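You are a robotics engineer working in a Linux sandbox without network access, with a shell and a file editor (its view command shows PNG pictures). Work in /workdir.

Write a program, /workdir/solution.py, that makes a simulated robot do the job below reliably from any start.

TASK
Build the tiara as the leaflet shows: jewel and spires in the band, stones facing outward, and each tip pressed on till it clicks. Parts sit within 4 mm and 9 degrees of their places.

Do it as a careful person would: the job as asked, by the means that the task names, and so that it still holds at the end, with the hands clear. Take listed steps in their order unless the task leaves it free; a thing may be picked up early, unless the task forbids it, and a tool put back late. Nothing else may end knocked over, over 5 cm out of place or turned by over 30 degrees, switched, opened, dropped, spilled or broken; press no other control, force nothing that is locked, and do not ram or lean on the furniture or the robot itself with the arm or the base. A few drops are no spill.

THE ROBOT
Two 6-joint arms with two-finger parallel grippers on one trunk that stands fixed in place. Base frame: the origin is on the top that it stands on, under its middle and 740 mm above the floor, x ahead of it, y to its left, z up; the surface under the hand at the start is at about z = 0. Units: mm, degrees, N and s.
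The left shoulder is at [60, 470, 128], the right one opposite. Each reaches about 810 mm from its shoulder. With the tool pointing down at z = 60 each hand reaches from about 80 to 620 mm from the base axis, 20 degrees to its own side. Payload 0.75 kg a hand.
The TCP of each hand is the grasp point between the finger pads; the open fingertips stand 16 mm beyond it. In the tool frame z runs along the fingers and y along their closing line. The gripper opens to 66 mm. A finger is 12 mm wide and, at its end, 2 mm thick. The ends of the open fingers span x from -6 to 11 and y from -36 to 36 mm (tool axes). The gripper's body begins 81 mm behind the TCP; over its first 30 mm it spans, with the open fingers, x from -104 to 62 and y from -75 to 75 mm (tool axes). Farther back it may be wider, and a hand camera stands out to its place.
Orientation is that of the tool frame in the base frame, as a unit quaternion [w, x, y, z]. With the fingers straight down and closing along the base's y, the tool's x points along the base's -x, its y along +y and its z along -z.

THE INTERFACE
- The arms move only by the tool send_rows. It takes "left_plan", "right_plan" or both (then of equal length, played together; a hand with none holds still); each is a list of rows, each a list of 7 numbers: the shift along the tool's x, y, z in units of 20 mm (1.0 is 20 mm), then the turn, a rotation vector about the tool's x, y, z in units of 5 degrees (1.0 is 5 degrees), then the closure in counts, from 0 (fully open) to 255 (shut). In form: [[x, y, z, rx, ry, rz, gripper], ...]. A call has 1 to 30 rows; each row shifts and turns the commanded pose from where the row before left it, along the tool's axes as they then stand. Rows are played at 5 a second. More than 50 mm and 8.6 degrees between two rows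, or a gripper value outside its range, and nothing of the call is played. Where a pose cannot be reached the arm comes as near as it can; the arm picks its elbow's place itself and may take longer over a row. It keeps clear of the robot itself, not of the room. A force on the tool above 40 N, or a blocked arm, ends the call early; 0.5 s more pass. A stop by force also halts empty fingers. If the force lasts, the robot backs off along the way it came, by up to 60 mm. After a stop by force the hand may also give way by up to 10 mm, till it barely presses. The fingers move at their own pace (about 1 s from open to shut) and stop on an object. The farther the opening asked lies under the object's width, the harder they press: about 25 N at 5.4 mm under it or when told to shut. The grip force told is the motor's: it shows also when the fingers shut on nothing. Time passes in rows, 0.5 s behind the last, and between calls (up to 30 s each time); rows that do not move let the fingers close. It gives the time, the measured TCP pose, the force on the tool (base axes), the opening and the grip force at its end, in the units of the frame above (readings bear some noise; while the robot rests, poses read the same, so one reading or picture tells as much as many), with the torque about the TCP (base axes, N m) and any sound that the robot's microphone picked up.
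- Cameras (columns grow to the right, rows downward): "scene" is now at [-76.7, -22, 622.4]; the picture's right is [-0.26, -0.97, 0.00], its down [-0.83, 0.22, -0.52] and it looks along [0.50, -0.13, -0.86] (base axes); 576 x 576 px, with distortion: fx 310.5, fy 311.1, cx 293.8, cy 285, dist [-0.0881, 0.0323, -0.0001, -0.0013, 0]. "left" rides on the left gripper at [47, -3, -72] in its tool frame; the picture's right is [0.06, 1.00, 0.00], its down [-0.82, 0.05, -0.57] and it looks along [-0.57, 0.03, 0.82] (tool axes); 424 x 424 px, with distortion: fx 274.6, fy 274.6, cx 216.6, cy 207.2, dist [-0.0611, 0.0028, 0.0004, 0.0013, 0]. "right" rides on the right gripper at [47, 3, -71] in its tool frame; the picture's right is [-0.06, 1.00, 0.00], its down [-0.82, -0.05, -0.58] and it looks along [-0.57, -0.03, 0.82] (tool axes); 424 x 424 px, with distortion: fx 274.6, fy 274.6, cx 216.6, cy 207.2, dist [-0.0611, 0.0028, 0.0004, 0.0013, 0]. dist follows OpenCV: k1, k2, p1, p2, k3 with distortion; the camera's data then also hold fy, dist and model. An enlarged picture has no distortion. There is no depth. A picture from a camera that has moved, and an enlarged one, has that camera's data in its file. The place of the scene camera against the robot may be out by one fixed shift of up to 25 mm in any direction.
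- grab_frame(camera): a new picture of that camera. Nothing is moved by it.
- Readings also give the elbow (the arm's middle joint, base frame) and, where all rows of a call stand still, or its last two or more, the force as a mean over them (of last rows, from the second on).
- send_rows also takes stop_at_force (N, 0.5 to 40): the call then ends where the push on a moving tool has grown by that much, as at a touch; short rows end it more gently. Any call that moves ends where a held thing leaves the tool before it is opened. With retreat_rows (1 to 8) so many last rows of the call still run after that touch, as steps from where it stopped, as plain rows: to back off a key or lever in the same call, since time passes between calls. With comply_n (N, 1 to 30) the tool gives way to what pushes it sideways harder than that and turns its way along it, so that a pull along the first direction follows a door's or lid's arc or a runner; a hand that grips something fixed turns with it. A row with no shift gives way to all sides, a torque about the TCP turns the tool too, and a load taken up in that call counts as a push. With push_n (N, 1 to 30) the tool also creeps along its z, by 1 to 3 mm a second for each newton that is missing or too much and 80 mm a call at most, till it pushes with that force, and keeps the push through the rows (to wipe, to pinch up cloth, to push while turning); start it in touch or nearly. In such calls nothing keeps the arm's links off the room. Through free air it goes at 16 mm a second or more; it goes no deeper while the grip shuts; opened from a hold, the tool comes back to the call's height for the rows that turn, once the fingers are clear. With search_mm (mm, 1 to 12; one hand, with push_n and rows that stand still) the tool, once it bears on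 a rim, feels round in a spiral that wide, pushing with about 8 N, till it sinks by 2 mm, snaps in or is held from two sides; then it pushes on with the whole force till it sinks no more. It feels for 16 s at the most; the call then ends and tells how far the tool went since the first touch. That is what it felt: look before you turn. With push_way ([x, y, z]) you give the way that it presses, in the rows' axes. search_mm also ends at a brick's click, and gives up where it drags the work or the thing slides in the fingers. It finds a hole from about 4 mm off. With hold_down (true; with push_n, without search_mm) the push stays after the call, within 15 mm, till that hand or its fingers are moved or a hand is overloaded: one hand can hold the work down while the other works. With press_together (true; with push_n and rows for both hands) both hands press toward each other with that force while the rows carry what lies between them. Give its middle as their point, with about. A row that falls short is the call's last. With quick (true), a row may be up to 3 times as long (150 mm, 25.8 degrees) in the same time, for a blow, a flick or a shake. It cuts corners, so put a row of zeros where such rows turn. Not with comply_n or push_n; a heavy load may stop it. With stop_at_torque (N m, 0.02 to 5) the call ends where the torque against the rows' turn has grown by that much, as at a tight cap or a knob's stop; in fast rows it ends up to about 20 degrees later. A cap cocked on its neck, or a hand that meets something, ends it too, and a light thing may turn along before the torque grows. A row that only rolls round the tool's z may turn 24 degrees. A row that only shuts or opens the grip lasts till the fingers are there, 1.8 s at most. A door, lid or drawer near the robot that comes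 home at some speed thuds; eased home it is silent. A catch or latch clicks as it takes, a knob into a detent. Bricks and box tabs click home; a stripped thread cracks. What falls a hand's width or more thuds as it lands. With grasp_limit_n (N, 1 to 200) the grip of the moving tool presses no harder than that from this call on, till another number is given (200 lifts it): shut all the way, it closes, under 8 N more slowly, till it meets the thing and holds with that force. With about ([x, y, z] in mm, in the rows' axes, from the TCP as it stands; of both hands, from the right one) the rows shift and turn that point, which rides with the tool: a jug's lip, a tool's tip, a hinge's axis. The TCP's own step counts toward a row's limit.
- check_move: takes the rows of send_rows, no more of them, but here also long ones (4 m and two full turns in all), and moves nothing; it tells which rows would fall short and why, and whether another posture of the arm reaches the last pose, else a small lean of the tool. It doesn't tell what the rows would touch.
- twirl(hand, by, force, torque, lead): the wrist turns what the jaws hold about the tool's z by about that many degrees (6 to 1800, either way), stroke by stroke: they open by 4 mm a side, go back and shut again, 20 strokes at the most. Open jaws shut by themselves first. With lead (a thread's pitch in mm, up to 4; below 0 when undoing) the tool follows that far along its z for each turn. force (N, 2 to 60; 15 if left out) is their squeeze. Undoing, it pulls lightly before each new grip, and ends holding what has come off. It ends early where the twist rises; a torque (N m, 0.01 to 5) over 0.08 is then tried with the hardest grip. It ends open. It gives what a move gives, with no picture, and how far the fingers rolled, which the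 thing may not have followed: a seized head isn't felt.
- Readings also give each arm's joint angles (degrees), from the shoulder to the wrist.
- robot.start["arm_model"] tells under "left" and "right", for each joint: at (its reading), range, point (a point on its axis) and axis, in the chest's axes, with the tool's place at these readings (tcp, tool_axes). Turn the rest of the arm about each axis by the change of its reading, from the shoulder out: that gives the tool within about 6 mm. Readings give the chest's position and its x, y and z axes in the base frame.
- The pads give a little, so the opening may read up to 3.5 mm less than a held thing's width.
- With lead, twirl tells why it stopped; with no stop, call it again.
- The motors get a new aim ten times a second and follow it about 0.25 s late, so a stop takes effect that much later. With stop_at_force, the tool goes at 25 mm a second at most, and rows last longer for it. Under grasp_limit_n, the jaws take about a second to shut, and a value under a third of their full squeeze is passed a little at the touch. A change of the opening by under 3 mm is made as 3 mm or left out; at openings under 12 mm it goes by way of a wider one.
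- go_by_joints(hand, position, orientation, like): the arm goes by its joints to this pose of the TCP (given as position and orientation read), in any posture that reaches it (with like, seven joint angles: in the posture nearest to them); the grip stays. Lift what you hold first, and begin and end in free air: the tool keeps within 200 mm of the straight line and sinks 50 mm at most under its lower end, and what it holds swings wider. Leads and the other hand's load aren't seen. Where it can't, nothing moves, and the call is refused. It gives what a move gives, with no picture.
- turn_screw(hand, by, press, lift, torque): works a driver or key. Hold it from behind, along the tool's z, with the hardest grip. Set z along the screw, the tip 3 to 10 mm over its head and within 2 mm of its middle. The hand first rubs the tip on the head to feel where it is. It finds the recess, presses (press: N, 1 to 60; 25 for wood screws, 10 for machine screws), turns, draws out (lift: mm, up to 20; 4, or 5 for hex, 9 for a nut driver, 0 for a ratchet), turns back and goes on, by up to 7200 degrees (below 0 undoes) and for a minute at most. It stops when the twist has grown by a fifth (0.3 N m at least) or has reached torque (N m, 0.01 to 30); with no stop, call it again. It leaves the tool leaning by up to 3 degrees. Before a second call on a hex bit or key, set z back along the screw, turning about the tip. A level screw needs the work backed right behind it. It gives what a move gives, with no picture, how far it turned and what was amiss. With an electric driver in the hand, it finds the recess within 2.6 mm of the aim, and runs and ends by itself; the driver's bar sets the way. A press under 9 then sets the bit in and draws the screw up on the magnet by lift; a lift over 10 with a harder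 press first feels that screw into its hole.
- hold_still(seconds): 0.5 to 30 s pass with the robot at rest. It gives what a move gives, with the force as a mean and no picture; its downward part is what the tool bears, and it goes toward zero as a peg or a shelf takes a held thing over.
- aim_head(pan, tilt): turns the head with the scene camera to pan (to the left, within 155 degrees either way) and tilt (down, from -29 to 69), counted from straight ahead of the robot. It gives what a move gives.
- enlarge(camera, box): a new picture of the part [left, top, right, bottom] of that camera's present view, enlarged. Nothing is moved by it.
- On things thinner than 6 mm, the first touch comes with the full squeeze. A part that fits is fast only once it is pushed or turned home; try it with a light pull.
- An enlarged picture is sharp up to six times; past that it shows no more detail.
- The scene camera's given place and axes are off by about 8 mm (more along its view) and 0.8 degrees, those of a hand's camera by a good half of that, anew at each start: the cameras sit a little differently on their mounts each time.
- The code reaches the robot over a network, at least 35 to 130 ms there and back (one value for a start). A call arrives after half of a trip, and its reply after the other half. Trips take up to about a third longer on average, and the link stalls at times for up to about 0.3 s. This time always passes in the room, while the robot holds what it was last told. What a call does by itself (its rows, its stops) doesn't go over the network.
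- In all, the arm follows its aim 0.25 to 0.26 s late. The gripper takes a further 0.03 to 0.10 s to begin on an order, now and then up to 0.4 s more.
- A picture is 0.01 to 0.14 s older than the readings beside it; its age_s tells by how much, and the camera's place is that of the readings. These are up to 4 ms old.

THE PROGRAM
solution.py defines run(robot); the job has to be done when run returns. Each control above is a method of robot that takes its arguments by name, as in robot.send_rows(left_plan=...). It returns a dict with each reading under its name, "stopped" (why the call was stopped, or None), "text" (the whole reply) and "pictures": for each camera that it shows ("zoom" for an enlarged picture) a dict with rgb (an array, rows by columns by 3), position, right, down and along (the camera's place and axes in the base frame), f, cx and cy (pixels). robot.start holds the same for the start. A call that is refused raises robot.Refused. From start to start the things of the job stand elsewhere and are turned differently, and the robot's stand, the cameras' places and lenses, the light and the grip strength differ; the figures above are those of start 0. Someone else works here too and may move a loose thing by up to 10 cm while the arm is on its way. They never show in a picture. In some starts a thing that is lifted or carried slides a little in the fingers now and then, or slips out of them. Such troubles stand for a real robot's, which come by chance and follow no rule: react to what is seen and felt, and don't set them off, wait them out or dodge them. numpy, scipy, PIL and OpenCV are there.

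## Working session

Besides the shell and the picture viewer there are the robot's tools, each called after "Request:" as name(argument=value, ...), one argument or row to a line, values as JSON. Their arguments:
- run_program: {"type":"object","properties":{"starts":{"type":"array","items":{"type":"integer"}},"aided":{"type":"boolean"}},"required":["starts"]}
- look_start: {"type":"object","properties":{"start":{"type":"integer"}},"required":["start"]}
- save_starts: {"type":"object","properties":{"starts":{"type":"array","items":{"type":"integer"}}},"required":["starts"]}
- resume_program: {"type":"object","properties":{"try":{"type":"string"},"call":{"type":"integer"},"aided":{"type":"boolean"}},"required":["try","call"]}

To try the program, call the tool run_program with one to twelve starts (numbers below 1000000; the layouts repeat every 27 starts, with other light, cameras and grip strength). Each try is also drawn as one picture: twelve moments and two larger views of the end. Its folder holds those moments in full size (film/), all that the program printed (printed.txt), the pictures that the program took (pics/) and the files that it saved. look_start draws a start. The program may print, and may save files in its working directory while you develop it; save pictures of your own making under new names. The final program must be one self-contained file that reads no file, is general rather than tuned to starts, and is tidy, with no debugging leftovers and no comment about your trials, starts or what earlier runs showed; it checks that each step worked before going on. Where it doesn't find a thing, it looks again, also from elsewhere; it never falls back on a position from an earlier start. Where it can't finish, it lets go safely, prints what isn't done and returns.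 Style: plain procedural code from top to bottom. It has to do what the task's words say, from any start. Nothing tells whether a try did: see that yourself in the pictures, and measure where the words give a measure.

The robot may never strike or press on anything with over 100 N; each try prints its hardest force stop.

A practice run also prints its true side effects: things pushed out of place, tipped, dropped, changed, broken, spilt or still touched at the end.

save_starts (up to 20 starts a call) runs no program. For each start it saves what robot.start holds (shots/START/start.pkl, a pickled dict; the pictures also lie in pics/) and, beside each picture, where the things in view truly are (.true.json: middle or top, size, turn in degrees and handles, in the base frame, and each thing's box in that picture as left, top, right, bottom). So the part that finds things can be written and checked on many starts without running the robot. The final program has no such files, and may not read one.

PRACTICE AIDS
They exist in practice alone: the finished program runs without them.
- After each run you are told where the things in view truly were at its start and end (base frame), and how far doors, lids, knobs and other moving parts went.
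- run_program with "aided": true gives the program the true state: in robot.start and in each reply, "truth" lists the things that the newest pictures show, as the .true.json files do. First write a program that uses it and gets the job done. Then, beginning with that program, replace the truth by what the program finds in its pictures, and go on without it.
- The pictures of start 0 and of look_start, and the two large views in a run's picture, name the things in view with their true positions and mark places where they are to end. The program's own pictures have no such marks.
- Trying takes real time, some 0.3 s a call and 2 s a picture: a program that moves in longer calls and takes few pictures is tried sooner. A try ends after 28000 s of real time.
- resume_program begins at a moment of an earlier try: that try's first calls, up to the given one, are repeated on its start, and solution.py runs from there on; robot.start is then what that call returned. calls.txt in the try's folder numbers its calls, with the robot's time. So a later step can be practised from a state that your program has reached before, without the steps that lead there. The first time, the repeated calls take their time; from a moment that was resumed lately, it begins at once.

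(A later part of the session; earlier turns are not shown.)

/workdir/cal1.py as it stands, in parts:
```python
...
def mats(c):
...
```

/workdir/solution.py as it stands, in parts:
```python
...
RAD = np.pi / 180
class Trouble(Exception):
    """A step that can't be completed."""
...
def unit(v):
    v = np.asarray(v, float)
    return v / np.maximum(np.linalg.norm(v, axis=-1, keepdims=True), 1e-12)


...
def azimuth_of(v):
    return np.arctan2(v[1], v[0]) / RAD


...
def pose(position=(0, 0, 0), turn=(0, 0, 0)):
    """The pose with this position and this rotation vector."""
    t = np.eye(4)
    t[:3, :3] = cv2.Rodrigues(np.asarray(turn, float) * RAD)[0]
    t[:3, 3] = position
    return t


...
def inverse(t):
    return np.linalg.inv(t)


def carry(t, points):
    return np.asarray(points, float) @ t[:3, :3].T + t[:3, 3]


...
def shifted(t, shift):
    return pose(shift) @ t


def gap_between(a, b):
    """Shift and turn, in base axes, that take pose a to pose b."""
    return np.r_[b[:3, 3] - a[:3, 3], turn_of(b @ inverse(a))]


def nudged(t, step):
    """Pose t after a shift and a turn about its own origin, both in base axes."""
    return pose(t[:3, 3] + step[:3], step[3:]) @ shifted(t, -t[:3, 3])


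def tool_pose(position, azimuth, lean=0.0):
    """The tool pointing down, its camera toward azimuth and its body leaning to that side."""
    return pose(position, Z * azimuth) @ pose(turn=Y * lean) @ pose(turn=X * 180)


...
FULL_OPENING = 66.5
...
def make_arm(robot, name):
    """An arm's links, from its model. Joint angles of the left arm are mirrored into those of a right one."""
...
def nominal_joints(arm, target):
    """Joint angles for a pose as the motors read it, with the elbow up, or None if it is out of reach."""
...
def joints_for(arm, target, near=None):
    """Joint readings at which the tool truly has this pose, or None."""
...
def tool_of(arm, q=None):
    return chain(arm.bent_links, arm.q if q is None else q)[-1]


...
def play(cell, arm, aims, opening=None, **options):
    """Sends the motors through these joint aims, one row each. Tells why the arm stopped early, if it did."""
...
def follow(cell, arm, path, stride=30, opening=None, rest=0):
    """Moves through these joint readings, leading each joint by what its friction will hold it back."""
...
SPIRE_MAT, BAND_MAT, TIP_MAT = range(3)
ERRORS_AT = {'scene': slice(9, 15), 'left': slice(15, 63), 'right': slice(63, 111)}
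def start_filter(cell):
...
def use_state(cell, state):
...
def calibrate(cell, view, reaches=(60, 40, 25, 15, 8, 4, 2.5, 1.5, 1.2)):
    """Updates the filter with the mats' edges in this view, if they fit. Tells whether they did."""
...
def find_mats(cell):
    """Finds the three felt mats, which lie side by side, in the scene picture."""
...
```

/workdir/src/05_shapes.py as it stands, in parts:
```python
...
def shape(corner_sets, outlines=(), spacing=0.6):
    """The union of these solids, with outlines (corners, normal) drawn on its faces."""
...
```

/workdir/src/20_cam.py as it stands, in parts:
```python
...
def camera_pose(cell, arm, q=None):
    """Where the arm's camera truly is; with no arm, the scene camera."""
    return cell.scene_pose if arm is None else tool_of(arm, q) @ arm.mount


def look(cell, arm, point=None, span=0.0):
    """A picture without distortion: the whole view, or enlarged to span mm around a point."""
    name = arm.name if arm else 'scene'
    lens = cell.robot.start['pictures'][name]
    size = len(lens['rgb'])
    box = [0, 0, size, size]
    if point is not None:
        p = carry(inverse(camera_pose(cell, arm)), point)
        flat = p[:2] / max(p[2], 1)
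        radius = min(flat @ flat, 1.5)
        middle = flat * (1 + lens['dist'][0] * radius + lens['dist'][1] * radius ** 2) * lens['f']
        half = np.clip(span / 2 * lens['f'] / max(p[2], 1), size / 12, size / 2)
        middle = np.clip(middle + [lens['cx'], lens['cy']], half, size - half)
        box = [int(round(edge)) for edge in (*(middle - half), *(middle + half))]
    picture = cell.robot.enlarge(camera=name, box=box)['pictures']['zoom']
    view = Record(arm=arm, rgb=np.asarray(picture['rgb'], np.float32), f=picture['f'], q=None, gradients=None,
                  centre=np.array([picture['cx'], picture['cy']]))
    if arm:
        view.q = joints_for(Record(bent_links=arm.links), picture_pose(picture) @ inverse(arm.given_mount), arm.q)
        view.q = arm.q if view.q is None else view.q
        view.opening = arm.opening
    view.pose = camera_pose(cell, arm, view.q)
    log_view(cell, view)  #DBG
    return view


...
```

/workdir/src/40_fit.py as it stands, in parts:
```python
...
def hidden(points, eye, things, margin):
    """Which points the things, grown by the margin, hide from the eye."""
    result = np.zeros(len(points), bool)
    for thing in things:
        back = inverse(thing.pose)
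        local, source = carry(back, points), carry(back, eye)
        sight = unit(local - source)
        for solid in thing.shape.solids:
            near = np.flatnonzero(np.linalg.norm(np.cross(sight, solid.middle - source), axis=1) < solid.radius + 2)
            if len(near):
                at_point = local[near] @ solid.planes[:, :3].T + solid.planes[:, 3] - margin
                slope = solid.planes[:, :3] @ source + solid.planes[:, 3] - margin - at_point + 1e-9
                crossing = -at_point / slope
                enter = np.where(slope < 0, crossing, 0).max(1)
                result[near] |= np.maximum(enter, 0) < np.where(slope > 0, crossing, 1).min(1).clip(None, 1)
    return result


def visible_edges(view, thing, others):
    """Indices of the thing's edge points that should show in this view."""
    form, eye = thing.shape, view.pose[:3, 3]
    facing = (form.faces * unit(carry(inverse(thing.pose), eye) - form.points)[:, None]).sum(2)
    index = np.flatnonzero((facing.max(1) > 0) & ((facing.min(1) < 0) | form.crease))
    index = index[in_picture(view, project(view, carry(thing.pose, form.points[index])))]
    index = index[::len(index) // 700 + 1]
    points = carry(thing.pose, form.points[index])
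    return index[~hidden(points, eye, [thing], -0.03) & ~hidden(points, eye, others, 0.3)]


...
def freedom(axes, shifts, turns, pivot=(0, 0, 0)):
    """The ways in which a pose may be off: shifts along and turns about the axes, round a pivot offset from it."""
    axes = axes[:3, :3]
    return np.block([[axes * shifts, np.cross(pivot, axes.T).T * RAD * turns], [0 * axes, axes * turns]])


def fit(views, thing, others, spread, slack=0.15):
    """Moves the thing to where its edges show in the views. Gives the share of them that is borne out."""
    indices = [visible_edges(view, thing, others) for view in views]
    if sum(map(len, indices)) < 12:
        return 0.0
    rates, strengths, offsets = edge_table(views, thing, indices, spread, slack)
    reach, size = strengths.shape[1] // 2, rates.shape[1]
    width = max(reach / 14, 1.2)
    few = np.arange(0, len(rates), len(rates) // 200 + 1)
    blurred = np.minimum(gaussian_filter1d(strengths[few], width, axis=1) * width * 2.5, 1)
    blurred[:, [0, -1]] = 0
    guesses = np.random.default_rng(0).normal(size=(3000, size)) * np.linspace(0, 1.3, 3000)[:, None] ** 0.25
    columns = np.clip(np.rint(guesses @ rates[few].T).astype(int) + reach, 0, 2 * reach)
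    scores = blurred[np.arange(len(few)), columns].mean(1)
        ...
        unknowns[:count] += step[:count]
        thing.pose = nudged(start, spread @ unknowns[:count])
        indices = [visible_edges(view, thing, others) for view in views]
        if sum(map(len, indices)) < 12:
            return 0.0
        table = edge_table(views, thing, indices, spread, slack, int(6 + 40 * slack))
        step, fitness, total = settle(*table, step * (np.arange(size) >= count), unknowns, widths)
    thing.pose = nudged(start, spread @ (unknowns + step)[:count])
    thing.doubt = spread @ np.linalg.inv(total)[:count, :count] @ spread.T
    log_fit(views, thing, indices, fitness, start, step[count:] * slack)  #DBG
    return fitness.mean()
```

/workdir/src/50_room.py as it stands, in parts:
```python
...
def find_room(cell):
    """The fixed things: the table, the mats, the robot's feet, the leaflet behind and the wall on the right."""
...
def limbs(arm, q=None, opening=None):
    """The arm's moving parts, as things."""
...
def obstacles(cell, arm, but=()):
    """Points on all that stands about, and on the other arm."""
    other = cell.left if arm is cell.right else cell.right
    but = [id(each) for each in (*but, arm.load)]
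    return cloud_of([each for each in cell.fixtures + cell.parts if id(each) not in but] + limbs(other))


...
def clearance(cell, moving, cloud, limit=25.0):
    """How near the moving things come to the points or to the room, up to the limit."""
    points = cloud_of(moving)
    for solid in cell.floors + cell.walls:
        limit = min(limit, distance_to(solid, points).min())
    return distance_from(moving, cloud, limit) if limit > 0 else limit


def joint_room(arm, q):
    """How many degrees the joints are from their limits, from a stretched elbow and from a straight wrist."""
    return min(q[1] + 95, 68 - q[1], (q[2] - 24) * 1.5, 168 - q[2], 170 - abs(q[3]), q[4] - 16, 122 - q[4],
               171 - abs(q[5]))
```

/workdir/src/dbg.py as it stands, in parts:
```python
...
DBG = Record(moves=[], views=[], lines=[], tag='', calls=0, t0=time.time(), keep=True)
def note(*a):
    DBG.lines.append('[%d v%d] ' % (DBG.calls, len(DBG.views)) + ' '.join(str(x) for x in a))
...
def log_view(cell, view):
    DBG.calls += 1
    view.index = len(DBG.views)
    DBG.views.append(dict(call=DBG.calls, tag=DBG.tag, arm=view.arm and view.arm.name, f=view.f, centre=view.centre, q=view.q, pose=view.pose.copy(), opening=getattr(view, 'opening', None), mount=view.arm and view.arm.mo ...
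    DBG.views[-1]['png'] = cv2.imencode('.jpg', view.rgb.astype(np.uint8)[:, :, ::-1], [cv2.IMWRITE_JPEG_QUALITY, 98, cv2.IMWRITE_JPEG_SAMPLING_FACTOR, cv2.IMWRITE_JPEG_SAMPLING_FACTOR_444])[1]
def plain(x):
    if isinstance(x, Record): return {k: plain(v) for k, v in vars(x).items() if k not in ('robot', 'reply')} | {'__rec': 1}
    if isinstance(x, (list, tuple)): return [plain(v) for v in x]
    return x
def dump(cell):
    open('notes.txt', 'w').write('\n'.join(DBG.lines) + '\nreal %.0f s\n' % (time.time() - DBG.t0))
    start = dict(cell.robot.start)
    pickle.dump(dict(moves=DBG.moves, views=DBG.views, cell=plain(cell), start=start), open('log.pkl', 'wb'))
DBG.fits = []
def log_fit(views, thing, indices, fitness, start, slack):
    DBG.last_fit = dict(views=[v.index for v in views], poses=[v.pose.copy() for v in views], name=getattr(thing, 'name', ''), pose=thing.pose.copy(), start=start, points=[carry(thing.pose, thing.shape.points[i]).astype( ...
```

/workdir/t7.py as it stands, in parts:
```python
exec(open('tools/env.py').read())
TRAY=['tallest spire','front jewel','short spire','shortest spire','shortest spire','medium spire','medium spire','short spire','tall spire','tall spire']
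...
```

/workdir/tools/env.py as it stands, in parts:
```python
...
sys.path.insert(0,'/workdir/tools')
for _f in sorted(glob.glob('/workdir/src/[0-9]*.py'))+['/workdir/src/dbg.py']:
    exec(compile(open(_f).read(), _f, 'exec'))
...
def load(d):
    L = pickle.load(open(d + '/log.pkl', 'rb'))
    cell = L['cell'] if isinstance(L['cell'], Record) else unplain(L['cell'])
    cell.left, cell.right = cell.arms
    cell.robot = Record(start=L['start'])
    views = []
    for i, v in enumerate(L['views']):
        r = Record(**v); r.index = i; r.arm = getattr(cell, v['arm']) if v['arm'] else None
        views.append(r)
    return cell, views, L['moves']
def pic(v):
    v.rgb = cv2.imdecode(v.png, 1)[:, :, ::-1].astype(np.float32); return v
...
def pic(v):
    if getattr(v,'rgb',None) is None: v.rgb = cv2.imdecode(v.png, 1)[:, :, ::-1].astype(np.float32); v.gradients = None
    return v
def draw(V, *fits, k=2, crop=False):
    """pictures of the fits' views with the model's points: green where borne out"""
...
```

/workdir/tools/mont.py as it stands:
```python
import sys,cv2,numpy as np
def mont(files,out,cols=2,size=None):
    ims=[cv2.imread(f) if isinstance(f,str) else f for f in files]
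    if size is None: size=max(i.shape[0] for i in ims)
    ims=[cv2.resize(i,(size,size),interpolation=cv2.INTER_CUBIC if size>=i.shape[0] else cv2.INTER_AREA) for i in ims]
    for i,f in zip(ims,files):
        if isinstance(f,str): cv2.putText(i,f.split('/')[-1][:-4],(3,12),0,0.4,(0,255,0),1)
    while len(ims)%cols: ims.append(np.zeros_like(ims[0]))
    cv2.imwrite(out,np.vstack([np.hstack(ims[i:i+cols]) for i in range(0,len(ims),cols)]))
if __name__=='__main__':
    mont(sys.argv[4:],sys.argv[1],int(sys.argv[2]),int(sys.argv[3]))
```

```bash
cd /workdir
python - <<'E'
s=open('src/40_fit.py').read()
s=s.replace('''    for thing in things:
        back = inverse(thing.pose)
''','''    if not len(points):
        return result
    middle = points.mean(0)
    axis, radius = unit(middle - eye), np.linalg.norm(points - middle, axis=1).max()
    for thing in things:
        offset = carry(thing.pose, thing.shape.middle) - eye
        if np.linalg.norm(offset - axis * (offset @ axis)) > radius + np.linalg.norm(thing.shape.half):
            continue
        back = inverse(thing.pose)
''')
s=s.replace("hidden(points, eye, others, 0.3)]","hidden(points, eye, others + view.limbs, 0.3)]")
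s=s.replace('''    thing.doubt = spread''','''    for view, slip in zip(views, step[count:].reshape(-1, 2) * slack):
        view.slip = slip
    thing.doubt = spread''')
s=s.replace('''    indices = [visible_edges(view, thing, others) for view in views]
    if sum(map(len, indices)) < 12:
        return 0.0
    rates,''','''    others = [each for each in others if each is not thing]
    indices = [visible_edges(view, thing, others) for view in views]
    if sum(map(len, indices)) < 12:
        return 0.0
    rates,''')
open('src/40_fit.py','w').write(s)
s=open('src/20_cam.py').read()
s=s.replace("    view.pose = camera_pose(cell, arm, view.q)\n    log","    view.pose = camera_pose(cell, arm, view.q)\n    view.limbs = [limb for each in cell.arms for limb in limbs(each) if each is not arm or limb.name == 'finger']\n    log")
s=s.replace("        view.opening = arm.opening\n","")
open('src/20_cam.py','w').write(s)
s=open('src/dbg.py').read()
s=s.replace("opening=getattr(view, 'opening', None),","opening=view.arm and view.arm.opening, arms=[(a.q.copy(), a.opening) for a in cell.arms],")
s=s.replace("doubt=np.sqrt(np.diag(thing.doubt)))","doubt=np.sqrt(np.diag(thing.doubt)))\n    DBG.fits.append(DBG.last_fit)\n    if DBG.keep: note('fit', len(DBG.fits) - 1, DBG.last_fit['name'], 'views', DBG.last_fit['views'], 'n', [len(i) for i in indices], 'score %.2f' % fitness.mean(), 'moved', gap_between(start, thing.pose), 'slack %.2f' % np.abs(slack).max())")
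s=s.replace("views=DBG.views, cell","views=DBG.views, fits=DBG.fits, cell")
s=s.replace("if k not in ('robot', 'reply')}","if k not in ('robot', 'reply', 'shape', 'rgb', 'gradients', 'limbs')}")
open('src/dbg.py','w').write(s)
s=open('tools/env.py').read()
s=s.replace("r = Record(**v); r.index = i;","r = Record(**v); r.index = i; r.limbs = [l for a, (q, w) in zip(cell.arms, v.get('arms', ())) for l in limbs(a, q, w) if a.name != v['arm'] or l.name == 'finger'];")
s=s.replace("    return cell, views, L['moves']","    cell.fits = L.get('fits')\n    for p in getattr(cell, 'parts', []) + getattr(cell, 'fixtures', []): p.shape = SHAPES[p.name]\n    return cell, views, L['moves']")
open('tools/env.py','w').write(s)
E
cat > src/60_move.py <<'E'
# ---------------------------------------------------------------- moving

RAISES = [(0, 0), (-6, 0), (0, -9), (-7, -9), (-14, 0), (0, -20), (-14, -14), (-24, 0), (6, -30), (-24, -24)]


def moving_things(arm, q, opening=None):
    things = limbs(arm, q, opening)
    if arm.load:
        things.append(thing(arm.load.name, things[4].pose @ arm.hold))
    return things


def feasible(cell, arm, target, cloud, opening=None, margin=10.0):
    """Joint readings for this pose of the tool, if it is in easy reach and clear by the margin."""
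    q = nominal_joints(arm, target)
    if q is None or joint_room(arm, q) < 0:
        return None
    q = joints_for(arm, target, q)
    if q is None or clearance(cell, moving_things(arm, q, opening), cloud, margin) < margin:
        return None
    return q


def way_is_free(cell, arm, start, end, cloud, margins):
    """Whether the straight way in joint space keeps clear; less room is asked near its ends."""
    length = np.abs(end - start) @ [9, 9, 7, 4, 4, 2]
    shares = np.linspace(0, 1, int(length / 22) + 3)[1:-1]
    for share in sorted(shares, key=lambda share: share * len(shares) * 0.618 % 1):
        margin = min(14, margins[0] + 0.2 * share * length, margins[1] + 0.2 * (1 - share) * length)
        if clearance(cell, moving_things(arm, start + share * (end - start)), cloud, margin) < margin:
            return False
    return True


def route(cell, arm, goal, cloud):
    """Joint readings that lead to the goal, raising the arm on the way as far as need be."""
    ends = []
    for q in (arm.q, goal):
        margin = min(clearance(cell, moving_things(arm, q), cloud) - 2, 14)
        raised = [q + [0, shoulder, elbow, 0, 0, 0] for shoulder, elbow in RAISES]
        ends.append([(q, margin)] + [(via, 14) for via in raised[1:] if via[2] > 15
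                                     and clearance(cell, moving_things(arm, via), cloud, 14) >= 14])
    pairs = sorted(((i, j) for i in range(len(ends[0])) for j in range(len(ends[1]))), key=sum)
    known = {}

    def leg_is_free(side, index):
        if (side, index) not in known:
            (q, margin), (via, _) = ends[side][0], ends[side][index]
            known[side, index] = index == 0 or way_is_free(cell, arm, q, via, cloud, (margin, 14))
        return known[side, index]

    for i, j in pairs:
        (first, first_margin), (last, last_margin) = ends[0][i], ends[1][j]
        if leg_is_free(0, i) and leg_is_free(1, j) and \
                way_is_free(cell, arm, first, last, cloud, (first_margin, last_margin)):
            return [first] * (i > 0) + [last] * (j > 0) + [goal]
    return None


def travel(cell, arm, goal, opening=None):
    """Takes the arm to these joint readings by a free way."""
    if opening is not None:
        arm.opening = max(arm.opening, opening)
    path = route(cell, arm, goal, obstacles(cell, arm))
    if path is None:
        raise Trouble('no free way for the %s arm' % arm.name)
    stopped = follow(cell, arm, [q for via in path for q in (via, via)], 32, opening, rest=1)
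    if stopped:
        raise Trouble('the %s arm was stopped: %s' % (arm.name, stopped))


def glide(cell, arm, *targets, stride=5.0, rest=1):
    """Takes the tool along straight lines through these poses."""
    path, here, q = [], tool_of(arm), arm.q
    for target in targets:
        gap = gap_between(here, target)
        for share in np.linspace(0, 1, int(np.abs(gap).max() / 15) + 2)[1:]:
            q = joints_for(arm, nudged(here, gap * share), q)
            if q is None:
                raise Trouble('the %s arm is at the end of its reach' % arm.name)
            path.append(q)
        here = target
    return follow(cell, arm, path, stride, rest=rest)


def home_in(cell, arm, target, point, tolerance, tries=6):
    """Corrects the tool's pose till this point of it is within the tolerance. Gives the error that is left."""
    for attempt in range(tries + 1):
        miss = carry(target, point) - carry(tool_of(arm), point)
        if np.linalg.norm(miss) < tolerance * (1 + attempt / 8) or attempt == tries:
            note('home_in', attempt, miss)  #DBG
            return miss
        glide(cell, arm, target)


def set_grip(cell, arm, opening):
    play(cell, arm, [arm.aim], opening)


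def facing(arm, point, azimuth, lean, distance, above=0.2):
    """The tool's pose from which its camera sees the point at this distance, this far above the picture's middle."""
    tool = tool_pose((0, 0, 0), azimuth, lean)
    return shifted(tool, point - carry(tool @ arm.mount, unit([0, -above, 1]) * distance))


def park(cell, arm):
    """Takes the arm out of the way, to where its camera watches the band."""
    band = cell.mats[BAND_MAT][:3, 3]
    cloud = obstacles(cell, arm)
    for x, z, lean in ((330, 190, 20), (350, 190, 8), (350, 230, 0), (310, 260, 0)):
        position = np.array([x, 340 if arm is cell.left else -440, z])
        q = feasible(cell, arm, tool_pose(position, azimuth_of(position - band), lean), cloud, FULL_OPENING)
        if q is not None:
            if np.abs(q - arm.q).max() > 2:
                travel(cell, arm, q, FULL_OPENING)
                calibrate(cell, look(cell, arm, band, 330))
            return
    raise Trouble('no place to park the %s arm' % arm.name)


def look_from_all(cell, point, span):
    """Enlarged pictures of the point from every camera that faces it."""
    views = []
    for arm in (*cell.arms, None):
        p = carry(inverse(camera_pose(cell, arm)), point)
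        if np.abs(p[:2]).max() < 0.72 * p[2] or arm is None:
            views.append(look(cell, arm, point, span))
    return views


E
cat > src/70_setup.py <<'E'
# ---------------------------------------------------------------- getting ready

# Views of the mats for each arm: mat, point on it, the tool's azimuth and lean.
SURVEY = {
    'right': [(BAND_MAT, (-40, -90), 180, 0), (BAND_MAT, (-60, 80), 150, -15), (TIP_MAT, (-70, 20), 90, -10),
              (BAND_MAT, (0, -90), -20, -20), (BAND_MAT, (-70, -60), -60, 10), (SPIRE_MAT, (-20, -70), -90, 25),
              (BAND_MAT, (-60, 20), -120, 20)],
    'left': [(SPIRE_MAT, (-40, -70), 180, 0), (SPIRE_MAT, (-60, -20), -150, -15), (SPIRE_MAT, (-70, 60), -90, -10),
             (SPIRE_MAT, (0, 0), 20, -20), (SPIRE_MAT, (-70, -60), 60, 10), (BAND_MAT, (-20, 60), 90, 25),
             (SPIRE_MAT, (-60, 40), 120, 20)]}
TRAY = ('tallest spire', 'front jewel', 'short spire', 'shortest spire', 'shortest spire', 'medium spire',
        'medium spire', 'short spire', 'tall spire', 'tall spire')


def calibrate_fingers(cell, arm):
    """Updates the filter with where the arm's camera sees its open fingers. Tells whether it saw them well."""
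    tool = tool_of(arm)
    corners = np.vstack(FINGER_SECTIONS[:2]) + Y * arm.opening / 2
    fingers = thing('fingers', tool, shape([corners, corners * [1, -1, 1]]))
    views = [look(cell, arm, carry(tool, (0, side * (arm.opening / 2 + 3), 8)), 36) for side in (1, -1)]
    for view in views:
        view.limbs = []
    if fit(views, fingers, [], freedom(tool, (1, 1, 1), (0.2, 0.2, 0.3)), 0.02) < 0.5:
        return False
    miss = carry(inverse(tool) @ fingers.pose, FINGER_END) - FINGER_END
    seen = carry(inverse(arm.mount), FINGER_END)
    rates = np.zeros((3, len(cell.state)))
    rates[:, ERRORS_AT[arm.name]][:, -6:] = -arm.mount[:3, :3] @ np.hstack([np.eye(3), np.cross(np.eye(3), seen).T * RAD])
    gain = cell.covariance @ rates.T @ np.linalg.inv(rates @ cell.covariance @ rates.T + np.eye(3) * 0.12 ** 2)
    cell.covariance = cell.covariance - gain @ rates @ cell.covariance
    use_state(cell, cell.state + gain @ miss)
    return True


def survey(cell, arm):
    """Calibrates an arm and its camera from several views of the mats."""
    good, fingers_seen = 0, False
    for mat, (x, y), azimuth, lean in SURVEY[arm.name]:
        target = facing(arm, carry(cell.mats[mat], (x, y, 0)), azimuth, lean, 270)
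        target[2, 3], target[0, 3] = max(target[2, 3], 160), min(target[0, 3], 330)
        q = feasible(cell, arm, target, obstacles(cell, arm), margin=20)
        if q is not None:
            travel(cell, arm, q, FULL_OPENING)
            good += calibrate(cell, look(cell, arm))
            fingers_seen = fingers_seen or good >= 4 and calibrate_fingers(cell, arm)
    park(cell, arm)
    if good < 3 or not (fingers_seen or calibrate_fingers(cell, arm)):
        raise Trouble('the %s arm could not be calibrated' % arm.name)


def get_ready(cell):
    """Clears the scene camera's view, finds the mats and the room, and calibrates all three cameras."""
    for arm, y in ((cell.left, 400), (cell.right, -410)):
        tool = tool_of(arm)
        poses = (shifted(tool, Z * max(0, 220 - tool[2, 3])), tool_pose((310, y, 240), 180))
        follow(cell, arm, [joints_for(arm, each) for each in poses], 32, FULL_OPENING, rest=2)
    if not find_mats(cell):
        raise Trouble('the three mats were not found')
    for mat in range(3):
        calibrate(cell, look(cell, None, cell.mats[mat][:3, 3], 330))
    if not find_room(cell):
        raise Trouble('the leaflet was not found')
    cell.parts = [thing(name, holder.pose @ pose(Z * 2.2)) for name, holder in zip(TRAY, cell.fixtures)]
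    for arm in cell.arms:
        survey(cell, arm)
    find_room(cell)
    for part, holder in zip(cell.parts, cell.fixtures):
        part.pose = holder.pose @ pose(Z * 2.2)


E
cat > e5.py <<'E'
def run(robot):
    cell = Record(robot=robot, parts=[])
    cell.left, cell.right = cell.arms = [make_arm(robot, 'left'), make_arm(robot, 'right')]
    start_filter(cell)
    try: body(cell)
    finally: dump(cell)
def others(cell): return cell.parts + cell.fixtures
def plan(cell, cands, seat, grasps, ow=(14, 9), arms=None):
    best = None
    for arm in arms or cell.arms:
        for part in cands:
            cloud = obstacles(cell, arm, [part])
            for G, bonus in grasps(part):
                s = 99
                for T, w in zip((part.pose @ G, seat @ G), ow):
                    qs = [nominal_joints(arm, shifted(T, Z * dz)) for dz in (0, 24)]
                    if any(q is None for q in qs): s = -1; break
                    s = min(s, min(joint_room(arm, q) for q in qs) / 3)
                    if s < 0: break
                    s = min(s, clearance(cell, limbs(arm, joints_for(arm, T, qs[0]), w), cloud, 4))
                if s > 0.5 and (best is None or s + bonus > best[0]): best = (s + bonus, arm, part, G)
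    return best
def spire_grasps(part):
    g = 21 if part.name == 'front jewel' else HEIGHTS[part.name] - PIN - 13
    return [(tool_pose(Z * g, 90 * side, lean) @ pose(-FINGER_END), -abs(lean - 25) / 30) for side in (1, -1) for lean in (-20, 0, 15, 25, 35, 45, 55)]
def state(tag, cell, arm, target=None):
    note(tag, 'err', gap_between(target, tool_of(arm)) if target is not None else tool_of(arm)[:3, 3], 'F', arm.force, 'w', arm.opening, cell.reply[arm.name + '_grip_force'])
def aim_views(views):
    for v in views: v.pose = v.pose @ pose((-v.slip[0], -v.slip[1], 0))
def body(cell):
    truth = cell.robot.start['truth']; get_ready(cell); L, R = cell.arms
    band = thing('band', pose((335.4, -164.8, 8.2), Z * 180)); cell.parts.append(band)
    fit(look_from_all(cell, band.pose[:3, 3], 190), band, others(cell), freedom(band.pose, (2, 2, .2), (.05, .05, 1.5)), 0.3)
    todo = cell.parts[:10]
    for k in ('front', 0, 1, 2):
        name = 'front jewel' if k == 'front' else SPIRES[abs(k)]; DBG.tag = name
        s, arm, part, G = plan(cell, [p for p in todo if p.name == name], band.pose @ SOCKETS[k] @ pose(Z * SEAT), spire_grasps)
        note('====', name, arm.name, s, 'tool z', G[:3, 2]); todo = [p for p in todo if p is not part]
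        park(cell, L if arm is R else R)
        T = part.pose @ G; up = HEIGHTS[name] + 12 - carry(G, FINGER_END)[2]
        travel(cell, arm, joints_for(arm, shifted(T, Z * up)), 24)
        mid = carry(part.pose, Z * HEIGHTS[name] * 0.55)
        fit(look_from_all(cell, mid, HEIGHTS[name]), part, others(cell), freedom(part.pose, (.8, .8, .1), (1.5, 1.5, 1), Z * 7), 0.2)
        T = part.pose @ G
        set_grip(cell, arm, 16); glide(cell, arm, shifted(T, Z * up)); glide(cell, arm, T); home_in(cell, arm, T, FINGER_END, 0.7); state('at grasp', cell, arm, T)
        look(cell, arm, carry(T, FINGER_END), 50)
        set_grip(cell, arm, 0); state('shut', cell, arm, T)
        fit(look_from_all(cell, mid, HEIGHTS[name]), part, others(cell), freedom(part.pose, (.5, .5, .2), (1.5, 1.5, 1), Z * 7), 0.2)
        arm.load, arm.hold = part, inverse(tool_of(arm)) @ part.pose
        glide(cell, arm, shifted(T, Z * 24), stride=4); state('lifted', cell, arm, shifted(T, Z * 24))
        seat = band.pose @ SOCKETS[k] @ pose(Z * SEAT); hover = shifted(seat, Z * (SOCKET_TOP - SEAT + 9))
        travel(cell, arm, joints_for(arm, shifted(hover, Z * 8) @ inverse(arm.hold)))
        glide(cell, arm, hover @ inverse(arm.hold))
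        for it in range(2):
            part.pose = tool_of(arm) @ arm.hold
            views = look_from_all(cell, carry(part.pose, Z * 8), 60)
            fit(views, band, others(cell), freedom(band.pose, (.5, .5, .1), (.05, .05, .3)), 0.3); aim_views(views)
            fit(views, part, others(cell), freedom(part.pose, (.8, .8, .8), (2, 2, 2), part.pose[:3, :3] @ Z * carry(G, FINGER_END)[2]), 0.04)
            arm.hold = inverse(tool_of(arm)) @ part.pose; note('hold vs plan', gap_between(np.eye(4), G @ arm.hold))
            seat = band.pose @ SOCKETS[k] @ pose(Z * SEAT); low = shifted(seat, Z * (SOCKET_TOP - SEAT + 1.8)) @ inverse(arm.hold)
            glide(cell, arm, low); home_in(cell, arm, low, arm.hold[:3, 3], 0.45)
        for dz in (10, 6, 3, 1, 0, -1, -2, -3):
            T = shifted(seat, Z * dz) @ inverse(arm.hold); glide(cell, arm, T, stride=2); state('down %d' % dz, cell, arm, T)
        glide(cell, arm, shifted(seat, Z * 0) @ inverse(arm.hold)); state('back', cell, arm, seat @ inverse(arm.hold))
        set_grip(cell, arm, 11); arm.load = None; state('open', cell, arm, seat @ inverse(arm.hold))
        glide(cell, arm, shifted(tool_of(arm), Z * up)); set_grip(cell, arm, 30); part.pose = seat
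        views = look_from_all(cell, carry(seat, Z * HEIGHTS[name] * 0.5), HEIGHTS[name] + 15)
        fit(views, band, others(cell), freedom(band.pose, (.5, .5, .1), (.05, .05, .3)), 0.3); aim_views(views)
        part.pose = band.pose @ SOCKETS[k] @ pose(Z * SEAT)
        fit(views, part, others(cell), freedom(part.pose, (.3, .3, 1), (2, 2, 2), Z * 7), 0.05); note('seated', gap_between(np.eye(4), inverse(band.pose @ SOCKETS[k]) @ part.pose))
    park(cell, L); park(cell, R)
E
cat > build.sh <<'E'
#!/bin/bash
# usage: build.sh [experiment files]  -> solution.py with debugging
cd /workdir; cat src/[0-9]*.py src/dbg.py "$@" > solution.py; python -m py_compile solution.py
E
chmod +x build.sh; ./build.sh e5.py
```

```text
(no output)
```

Request:
run_program(
  starts=[17],
  aided=true,
)

```text
start 17: the program crashed; ended at 205 s after 158 calls; force stops 0; side effects: ti spire is still touched; picture: runs/010_start17/film.png
truly, at the start (base frame, mm): tiara band middle [319.0, -165.0, 17.0], turned -90.0 degrees; front jewel middle [286.0, 74.0, 29.0], turned -91.0 degrees; shortest spire middle [287.0, -20.0, 33.0], turned -91.0 degrees; short spire middle [355.0, -21.0, 38.0], turned -91.0 degrees; medium spire middle [357.0, 73.0, 42.0], turned -91.0 degrees; tall spire middle [425.0, 71.0, 47.0], turned -91.0 degrees; tallest spire middle [292.0, 121.0, 53.0], turned -91.0 degrees; tall spire middle [426.0, 118.0, 47.0], turned -91.0 degrees; medium spire middle [356.0, 26.0, 42.0], turned -91.0 degrees; short spire middle [288.0, 27.0, 38.0], turned -91.0 degrees; shortest spire middle [358.0, 120.0, 33.0], turned -91.0 degrees; crystal tip middle [427.0, -273.0, 9.0], turned 66.0 degrees; pearl tip middle [199.0, -480.0, 8.0], turned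 107.0 degrees; crystal tip middle [439.0, -492.0, 7.0], turned -146.0 degrees; pearl tip middle [397.0, -444.0, 16.0], turned 67.0 degrees; crystal tip middle [474.0, -168.0, 7.0], turned 45.0 degrees
truly, at the end (base frame, mm): tiara band middle [319.0, -166.0, 17.0], turned -90.0 degrees; front jewel middle [285.0, 73.0, 29.0], turned -91.0 degrees; shortest spire middle [287.0, -20.0, 33.0], turned -91.0 degrees; short spire middle [355.0, -21.0, 38.0], turned -91.0 degrees; medium spire middle [356.0, 73.0, 42.0], turned -91.0 degrees; tall spire middle [425.0, 72.0, 66.0], turned -91.0 degrees; tallest spire middle [258.0, -166.0, 56.0], turned -90.0 degrees; tall spire middle [425.0, 118.0, 47.0], turned -91.0 degrees; medium spire middle [356.0, 26.0, 42.0], turned -91.0 degrees; short spire middle [288.0, 27.0, 38.0], turned -91.0 degrees; shortest spire middle [357.0, 120.0, 33.0], turned -91.0 degrees; pearl tip middle [199.0, -480.0, 8.0], turned 107.0 degrees; crystal tip middle [474.0, -168.0, 7.0], turned 45.0 degrees; pearl tip middle [189.0, -191.0, 8.0], turned 48.0 degrees; crystal tip middle [181.0, -391.0, 7.0], turned -60.0 degrees; pearl tip middle [251.0, -377.0, 16.0], turned 93.0 degrees
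Traceback (most recent call last):
  File "solution.py", line 1051, in run
    try: body(cell)
         ~~~~^^^^^^
  File "solution.py", line 1098, in body
    travel(cell, arm, joints_for(arm, shifted(hover, Z * 8) @ inverse(arm.hold)))
    ~~~~~~^^^^^^^^^^^^^^^^^^^^^^^^^^^^^^^^^^^^^^^^^^^^^^^^^^^^^^^^^^^^^^^^^^^^^^^
  File "solution.py", line 883, in travel
    raise Trouble('no free way for the %s arm' % arm.name)
<run_path>.Trouble: no free way for the right arm
```

```bash
cd /workdir && grep -v "^\[[0-9]* v[0-9]*\] cal " runs/010_start17/notes.txt | cut -c1-175
```

```text
[7 v5] room leaflet x 520 slope -0.02 y -356..62 wall -644 0.00
[18 v11] fit 0 fingers views [9, 10] n [164, 176] score 0.69 moved [ 0.    0.29 -0.59  0.22  0.27  0.14] slack 0.00
[33 v19] fit 1 fingers views [17, 18] n [186, 175] score 0.68 moved [-0.37 -1.   -1.43  0.12 -0.    0.08] slack 0.01
[40 v23] room leaflet x 532 slope -0.01 y -346..70 wall -631 -0.00
[43 v26] fit 2 band views [23, 24, 25] n [537, 568, 575] score 0.49 moved [ 0.24 -0.08  0.17  0.01  0.01 -0.05] slack 0.36
[43 v26] ==== front jewel right 3.904864101999749 tool z [ 0.   -0.42 -0.91]
[47 v29] fit 3 front jewel views [26, 27, 28] n [151, 233, 13] score 0.50 moved [-0.19 -0.18  0.07 -0.42 -2.21  0.02] slack 0.19
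[56 v29] home_in 6 [ -6.82  -1.7  -19.16]
[56 v29] at grasp err [ 6.54  1.18 19.03  1.95 -0.88 -0.59] F [ -2.9 -13.6  27. ] w 16.2 0.2
[58 v30] shut err [ 1.92  2.04 18.87  1.55 -1.    0.09] F [ -4.8 -13.6  25.4] w 0.0 23.5
[61 v33] fit 4 front jewel views [30, 31, 32] n [142, 147, 0] score 0.30 moved [-0.65  0.18  0.03 -1.1   5.84 -0.54] slack 0.18
[62 v33] lifted err [ 1.4  -0.64 -5.71 -0.34  0.29 -0.21] F [-0.8 -4.3 10.2] w 0.0 23.8
[67 v36] fit 5 band views [33, 34, 35] n [525, 578, 353] score 0.60 moved [-0.21 -0.    0.02  0.    0.   -0.02] slack 0.47
[67 v36] fit 6 front jewel views [33, 34, 35] n [329, 247, 273] score 0.12 moved [-0.71 -1.13 -1.04 -2.71  2.52  1.04] slack 0.00
[67 v36] hold vs plan [  5.01   4.48 -19.61   5.48  -9.32   0.62]
[73 v36] home_in 5 [0.04 0.16 0.01]
[76 v39] fit 7 band views [36, 37, 38] n [528, 546, 343] score 0.61 moved [-0.   -0.02  0.02  0.01  0.01 -0.  ] slack 0.33
[76 v39] fit 8 front jewel views [36, 37, 38] n [310, 243, 251] score 0.10 moved [-1.6  -1.28 -1.7  -0.53  2.68  1.76] slack 0.00
[76 v39] hold vs plan [  6.81   5.94 -20.9    5.91 -12.08   2.27]
[83 v39] home_in 6 [ 1.11  0.64 -0.39]
[84 v39] down 10 err [ 0.09 -0.72 -0.66  0.01  0.11  0.19] F [-0.9  2.1  4.2] w 0.0 23.5
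[85 v39] down 6 err [-0.31 -0.17 -0.76  0.03 -0.15  0.08] F [ 2.1 -0.1  3.6] w 0.0 23.6
[86 v39] down 3 err [ 1.13 -1.79 -1.03 -0.5  -0.26 -0.06] F [ 0.1 -1.8  1.6] w 0.0 23.6
[87 v39] down 1 err [-0.5  -1.58 -2.02 -0.49  0.25 -0.07] F [-1.4 -0.7  2. ] w 0.0 23.5
[88 v39] down 0 err [-0.25 -0.16 -0.12 -0.2  -0.07  0.09] F [ 0.1 -0.2 -3.5] w 0.0 23.2
[89 v39] down -1 err [ 1.21  1.1   0.24  0.35 -0.13 -0.17] F [-0.1  1.5  4.5] w 0.0 23.6
[90 v39] down -2 err [-0.81  1.85  0.93  0.23 -0.07  0.15] F [1.6 5.4 0.5] w 0.0 23.6
[91 v39] down -3 err [ 0.55 -0.27  0.05 -0.16 -0.35  0.35] F [-0.7 -1.4  1.1] w 0.0 23.7
[92 v39] back err [ 0.37 -0.35  2.62  0.06 -0.2   0.02] F [-1.  -0.9 -6.2] w 0.0 23.5
[93 v39] open err [ 0.77  0.09  3.35  0.13 -0.22  0.03] F [ 0.3 -1.  -5.7] w 11.2 0.1
[98 v42] fit 9 band views [39, 40, 41] n [538, 400, 339] score 0.59 moved [-0.06 -0.    0.01  0.01  0.01  0.  ] slack 0.35
[98 v42] fit 10 front jewel views [39, 40, 41] n [233, 210, 241] score 0.08 moved [-0.04 -0.08  0.32 -0.69  0.66  1.76] slack 0.01
[98 v42] seated [ 0.04  0.08  3.32  0.69 -0.66  1.76]
[98 v42] ==== tallest spire right 4.0 tool z [ 0.   -0.42 -0.91]
[102 v45] fit 11 tallest spire views [42, 43, 44] n [427, 426, 184] score 0.63 moved [ 0.29  2.06 -0.08  0.03  2.39 -3.06] slack 0.53
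[106 v45] home_in 1 [ 0.29 -0.05  0.17]
[106 v45] at grasp err [-0.33  0.04 -0.17  0.02 -0.03 -0.45] F [-0.8 -1.2 -4.9] w 15.8 0.1
[108 v46] shut err [-0.03  1.16  1.58  0.49 -0.09 -0.54] F [ 8.7 18.   0.2] w 2.9 32.6
[111 v49] fit 12 tallest spire views [46, 47, 48] n [389, 370, 106] score 0.68 moved [-0.07  0.49  0.23 -0.22  0.17 -0.1 ] slack 0.10
[112 v49] lifted err [-1.64 -0.11 -1.4  -0.14  0.25 -0.13] F [-3.3 -4.2 -1. ] w 2.9 33.0
[117 v52] fit 13 band views [49, 50, 51] n [572, 445, 443] score 0.58 moved [0.12 0.25 0.04 0.   0.01 0.03] slack 0.38
[117 v52] fit 14 tallest spire views [49, 50, 51] n [407, 283, 375] score 0.64 moved [ 0.34  0.61 -0.4   0.46 -0.07 -0.22] slack 0.02
[117 v52] hold vs plan [-0.29  0.82 -1.79  0.29 -0.14  0.19]
[123 v52] home_in 5 [-0.46  0.18  0.48]
[126 v55] fit 15 band views [52, 53, 54] n [453, 384, 414] score 0.59 moved [-0.01 -0.05  0.01  0.    0.01  0.  ] slack 0.29
[126 v55] fit 16 tallest spire views [52, 53, 54] n [419, 283, 313] score 0.65 moved [-0.25 -0.05  0.23  0.05 -0.04 -0.05] slack 0.02
[126 v55] hold vs plan [-0.04  0.87 -1.56  0.25 -0.1   0.14]
[127 v55] home_in 0 [ 0.08  0.23 -0.23]
[128 v55] down 10 err [ 0.78  0.41  0.99  0.03 -0.01 -0.14] F [ 1.7 -0.3  3.3] w 2.9 33.2
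[129 v55] down 6 err [ 0.54  1.7   4.09  0.49 -0.06 -0.03] F [-0.2 -0.5 10.4] w 2.9 33.2
[130 v55] down 3 err [ 0.01  1.06 -1.04 -0.05 -0.26  0.28] F [1.5 1.2 3.8] w 2.9 33.1
[131 v55] down 1 err [-0.27  0.79  0.   -0.19 -0.08  0.29] F [1.  2.2 0.1] w 2.9 33.0
[132 v55] down 0 err [ 0.02  0.68  0.62 -0.15 -0.18  0.2 ] F [4.  5.7 0. ] w 2.9 33.0
[133 v55] down -1 err [ 0.34  0.42  1.4   0.11 -0.06 -0.25] F [-1.4 -1.2  8.5] w 2.9 32.9
[134 v55] down -2 err [ 0.32  0.51  2.42  0.16 -0.04 -0.22] F [-1.4 -2.1  9.3] w 2.9 33.2
[135 v55] down -3 err [ 0.53  0.62  3.42  0.2  -0.11 -0.25] F [-1.2 -0.8 13.2] w 2.9 32.6
[136 v55] back err [ 0.18  0.81  0.23  0.19 -0.04 -0.01] F [-0.9 -0.1  1.5] w 2.9 32.9
[137 v55] open err [ 0.5   0.04 -0.19 -0.06 -0.27  0.22] F [-0.7 -0.6  1.5] w 10.8 0.1
[142 v58] fit 17 band views [55, 56, 57] n [538, 458, 413] score 0.57 moved [-0.08 -0.63  0.02 -0.    0.01  0.38] slack 0.30
[142 v58] fit 18 tallest spire views [55, 56, 57] n [404, 406, 339] score 0.62 moved [ 0.3   0.22  0.47 -0.1   0.03 -0.11] slack 0.03
[142 v58] seated [-0.3  -0.22  3.47  0.1  -0.03 -0.11]
[142 v58] ==== tall spire right 3.6666666666666665 tool z [ 0.   -0.57 -0.82]
[146 v61] fit 19 tall spire views [58, 59, 60] n [362, 262, 285] score 0.59 moved [-0.85  0.6  -0.07  0.26  0.01  0.4 ] slack 0.38
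[152 v61] home_in 3 [ 0.25 -0.56 -0.35]
[152 v61] at grasp err [-0.24  0.52  0.33  0.18  0.02  0.04] F [ 3.5  5.9 -2.5] w 15.8 0.0
[154 v62] shut err [ 0.53  0.11  1.64 -0.01  0.04 -0.28] F [-0.6 -0.2 -1.5] w 2.9 33.2
[157 v65] fit 20 tall spire views [62, 63, 64] n [320, 308, 249] score 0.61 moved [ 0.19  0.09  0.03  0.37  0.54 -0.15] slack 0.16
[158 v65] lifted err [ 0.7  -0.05 -3.46 -0.42  0.42 -0.35] F [ 0.8 -0.4 -6. ] w 2.9 33.0
real 138 s
```

```bash
cd /workdir && export OMP_NUM_THREADS=1 && cat > t8.py <<'E'
exec(open('tools/env.py').read())
cell,V,M=load('runs/010_start17')
F=cell.fits
ims=[cv2.cvtColor(pic(V[29]).rgb.astype(np.uint8),cv2.COLOR_RGB2BGR),cv2.cvtColor(pic(V[45]).rgb.astype(np.uint8),cv2.COLOR_RGB2BGR)]+draw(V,F[12],k=1)[:2]+draw(V,F[15],F[16],k=1)+draw(V,F[18],k=1)[1:2]
mont(ims,'v/s.png',4,400)
R=[m for m in M if m['arm']=='right']
for a,b in zip(R,R[1:]):
    if 62<=b['call']<=132: print(b['call'],'%.1f'%(b['time']-a['time']),'daim',b['aim']-a['aim'],'dq',b['q']-a['q'],'q-aim',b['q']-b['aim'])
E
python t8.py | sed 's/  */ /g' | head -42
```

```text
62 2.6 daim [-0.13 -1.61 -2.77 -0.59 3.49 1.61] dq [-0.15 0.74 -1.8 -0.25 3.27 0.9 ] q-aim [-0.66 -0.56 -0.8 -0.92 0.4 -0.01]
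63 5.6 daim [-13.68 -44.43 59.59 12.34 -16.37 -27.98] dq [-13.04 -43.86 60.11 11.68 -16.74 -27.2 ] q-aim [-0.02 0.02 -0.27 -1.59 0.03 0.77]
64 1.4 daim [-0.28 1.56 0.37 1.15 -1.73 -1.62] dq [-0.06 1.43 0.17 1.02 -1.58 -1.2 ] q-aim [ 0.2 -0.11 -0.46 -1.73 0.18 1.19]
68 2.7 daim [ 1.2 -3.02 4.86 3.99 -6.09 -3.49] dq [ 0.79 -1.95 4.78 3.58 -6.32 -3. ] q-aim [-0.21 0.96 -0.54 -2.13 -0.06 1.67]
69 1.6 daim [-0.94 1.34 -2.01 0.27 0.4 -0.32] dq [-0.54 0.52 -1.29 0.3 0.69 -0.6 ] q-aim [ 0.19 0.15 0.18 -2.1 0.23 1.4 ]
70 1.4 daim [ 0.63 -1.4 0.98 0.05 -0.42 0.74] dq [ 0.15 -0.8 0.51 0.31 -0.78 0.3 ] q-aim [-0.29 0.74 -0.3 -1.84 -0.12 0.96]
71 1.3 daim [-0.3 1.39 -1.03 -0.26 0.35 -0.77] dq [ 0.03 0.6 0.01 -0.11 0.16 -0.4 ] q-aim [ 0.04 -0.05 0.74 -1.69 -0.32 1.33]
72 1.4 daim [-0.15 -1.29 0. -0.03 0.05 0.76] dq [-0.16 -0.12 -0.5 -0.09 0.67 0. ] q-aim [ 0.03 1.11 0.24 -1.76 0.3 0.57]
73 1.2 daim [ 0.45 0.23 0.95 0.13 -0.37 -0. ] dq [ 0.02 -0.21 0.49 0.7 -0.92 0. ] q-aim [-0.4 0.68 -0.22 -1.18 -0.25 0.57]
77 1.9 daim [ 2.21 -1.42 1.39 -5.41 -3.85 6.84] dq [ 2.1 -1.21 1.03 -5.9 -3.3 7. ] q-aim [-0.51 0.88 -0.57 -1.68 0.3 0.73]
78 1.4 daim [ 0.13 1.36 0.06 -0.03 -0.12 -0.16] dq [ 0.36 0.66 0.2 -0.21 -0.5 0.4 ] q-aim [-0.27 0.19 -0.44 -1.86 -0.08 1.28]
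79 1.6 daim [-0.62 -1.42 -0.93 0.26 0.34 -0.53] dq [-0.2 -0.77 -0.06 0.1 0.52 -0.4 ] q-aim [ 0.16 0.84 0.43 -2.01 0.1 1.41]
80 1.4 daim [ 0.48 1.34 0.25 0. -0.32 0.55] dq [ 0.03 0.58 -0.06 0.11 -0.43 0.2 ] q-aim [-0.3 0.08 0.12 -1.9 -0.01 1.06]
81 1.3 daim [-0.13 -1.32 0.48 -0.18 0.29 -0.53] dq [-0.01 -0.34 -0. 0.2 0.5 -0.5 ] q-aim [-0.18 1.06 -0.36 -1.52 0.2 1.1 ]
82 1.4 daim [ 0.05 1.26 0. 0. -0.32 0.82] dq [-0.03 0.25 0.01 -0.51 -0.58 1. ] q-aim [-0.26 0.05 -0.36 -2.03 -0.06 1.28]
83 1.4 daim [ 0.14 -1.29 -0.06 0.29 0.31 -0.91] dq [ 0.15 -0.36 0.04 -0.09 0.6 -0.5 ] q-aim [-0.25 0.97 -0.26 -2.42 0.23 1.69]
84 2.5 daim [-0.53 2.12 0.78 1.36 -1.6 -1.51] dq [-0.36 1.05 0.65 2.59 -1.52 -2.8 ] q-aim [-0.08 -0.09 -0.39 -1.19 0.31 0.41]
85 1.4 daim [ 0.68 0.57 0.31 0.69 -0.89 -0.05] dq [ 0.33 0.57 0.46 0.31 -1.28 -0.2 ] q-aim [-0.43 -0.09 -0.24 -1.57 -0.09 0.25]
86 1.5 daim [-0.59 0.44 0.19 0.78 -0.55 -1.56] dq [-0.16 0.46 0.11 -0.7 -0.28 0.4 ] q-aim [-0. -0.07 -0.33 -3.05 0.17 2.21]
87 1.3 daim [ 0.59 0.29 0.16 0.6 -0.43 -0.64] dq [ 0.06 0.41 0.22 1.3 -0.21 -1. ] q-aim [-0.53 0.05 -0.27 -2.35 0.39 1.85]
88 1.6 daim [-0.14 -0.48 -0.38 0.51 -0.28 -0.55] dq [ 0.14 -0. -0.04 0.3 -0.36 -0.4 ] q-aim [-0.25 0.52 0.08 -2.56 0.31 2. ]
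89 1.8 daim [-0.42 0.74 0.53 0.51 -0.24 -0.51] dq [-0.18 0.32 0.07 1.78 -0.72 -1.6 ] q-aim [-0.01 0.1 -0.38 -1.29 -0.17 0.91]
90 1.3 daim [ 0.59 -0.56 0.08 -0.1 0.14 0.56] dq [ 0.36 -0. 0.02 -0.28 0.08 0.3 ] q-aim [-0.24 0.66 -0.45 -1.47 -0.23 0.66]
91 1.6 daim [-0.65 0.82 0.08 0.49 -0.42 -1.04] dq [-0.32 0.15 0.18 -0.21 -0.13 -0.5 ] q-aim [ 0.09 -0.01 -0.35 -2.16 0.06 1.2 ]
92 1.6 daim [ 0.44 -1.7 -1.15 -1.17 0.89 1.77] dq [-0.01 -0.91 -0.33 -1.31 1.01 1.8 ] q-aim [-0.36 0.77 0.47 -2.3 0.18 1.23]
93 1.0 daim [0. 0. 0. 0. 0. 0.] dq [-0.03 -0.02 -0.13 -0. 0.09 0. ] q-aim [-0.39 0.76 0.33 -2.3 0.28 1.23]
94 2.3 daim [-0.21 -4.35 -3.05 -6.87 6.69 7.34] dq [ 0.06 -3.86 -3.11 -6.08 6.5 6.6 ] q-aim [-0.12 1.24 0.27 -1.51 0.09 0.49]
95 1.0 daim [0. 0. 0. 0. 0. 0.] dq [-0.01 -0.02 -0.02 -0.3 -0.02 0.7 ] q-aim [-0.13 1.23 0.25 -1.82 0.07 1.19]
99 7.4 daim [ 11.93 57.55 -91.65 -8.92 43.48 26.94] dq [ 12.23 57.41 -92.45 -8.35 43.9 25.7 ] q-aim [ 0.17 1.09 -0.55 -1.25 0.49 -0.05]
103 1.3 daim [0. 0. 0. 0. 0. 0.] dq [-0. 0.08 -0.09 -0. 0.06 0. ] q-aim [ 0.17 1.17 -0.65 -1.25 0.55 -0.05]
104 1.9 daim [-0.82 2.3 -3.54 1.06 1.98 3.58] dq [-0.76 2.24 -3.44 1.2 2.1 3.3 ] q-aim [ 0.22 1.11 -0.55 -1.1 0.67 -0.33]
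105 3.6 daim [-0.07 -2.46 7.88 -0.45 -6.74 -1.07] dq [-0.03 -0.92 7.07 -0.44 -6.38 -0.4 ] q-aim [ 0.26 2.65 -1.36 -1.1 1.03 0.34]
106 1.2 daim [-0.03 -0.23 -0.84 0.32 -0.1 0.7 ] dq [ 0.02 -0.49 0.28 -0.05 -0.45 0.6 ] q-aim [ 0.32 2.38 -0.24 -1.47 0.67 0.24]
108 1.2 daim [0. 0. 0. 0. 0. 0.] dq [-0.01 -0.13 0.04 0.15 -0.37 0. ] q-aim [ 0.3 2.25 -0.2 -1.31 0.31 0.24]
112 3.1 daim [ 0.08 1.27 -4.6 -0.59 4.83 1.04] dq [ 0.02 0.17 -4.51 -0.24 5.02 0.7 ] q-aim [ 0.25 1.15 -0.11 -0.96 0.5 -0.1 ]
113 5.8 daim [-17.7 -54.55 80.74 11.73 -21.42 -33.94] dq [-17.47 -55.02 80.26 11.13 -21.95 -33. ] q-aim [ 0.48 0.69 -0.6 -1.56 -0.03 0.85]
114 1.4 daim [-0.28 1.31 1.39 0.69 -1.61 -1.23] dq [-0.55 0.45 1.79 1.11 -1.74 -1.5 ] q-aim [ 0.21 -0.17 -0.2 -1.14 -0.15 0.58]
118 2.0 daim [ 0.71 2.16 -1.48 -0.15 0.41 -0.52] dq [ 0.27 2.27 -0.58 -0.09 0.47 -0.4 ] q-aim [-0.23 -0.05 0.69 -1.08 -0.09 0.7 ]
119 1.4 daim [-0.62 -1.28 0.26 0.13 -0.38 -0.06] dq [-0. -0.47 -0.17 -0.02 -0.56 0. ] q-aim [ 0.39 0.76 0.26 -1.23 -0.27 0.76]
120 1.4 daim [-0. 1.38 0.63 0. 0.35 -0. ] dq [-0.13 0.55 0.01 -0.01 0.52 -0.1 ] q-aim [ 0.26 -0.08 -0.35 -1.24 -0.1 0.66]
121 1.3 daim [ 0.34 -1.28 -0. -0. -0.31 0.21] dq [-0.02 -0.22 0.12 -0.01 0.01 0. ] q-aim [-0.1 0.98 -0.24 -1.25 0.23 0.46]
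122 1.4 daim [ 0.11 1.26 -0.31 -0. -0. 0. ] dq [ 0.09 0.1 -0.02 -0.01 -0.45 0. ] q-aim [-0.12 -0.18 0.05 -1.26 -0.22 0.46]
```

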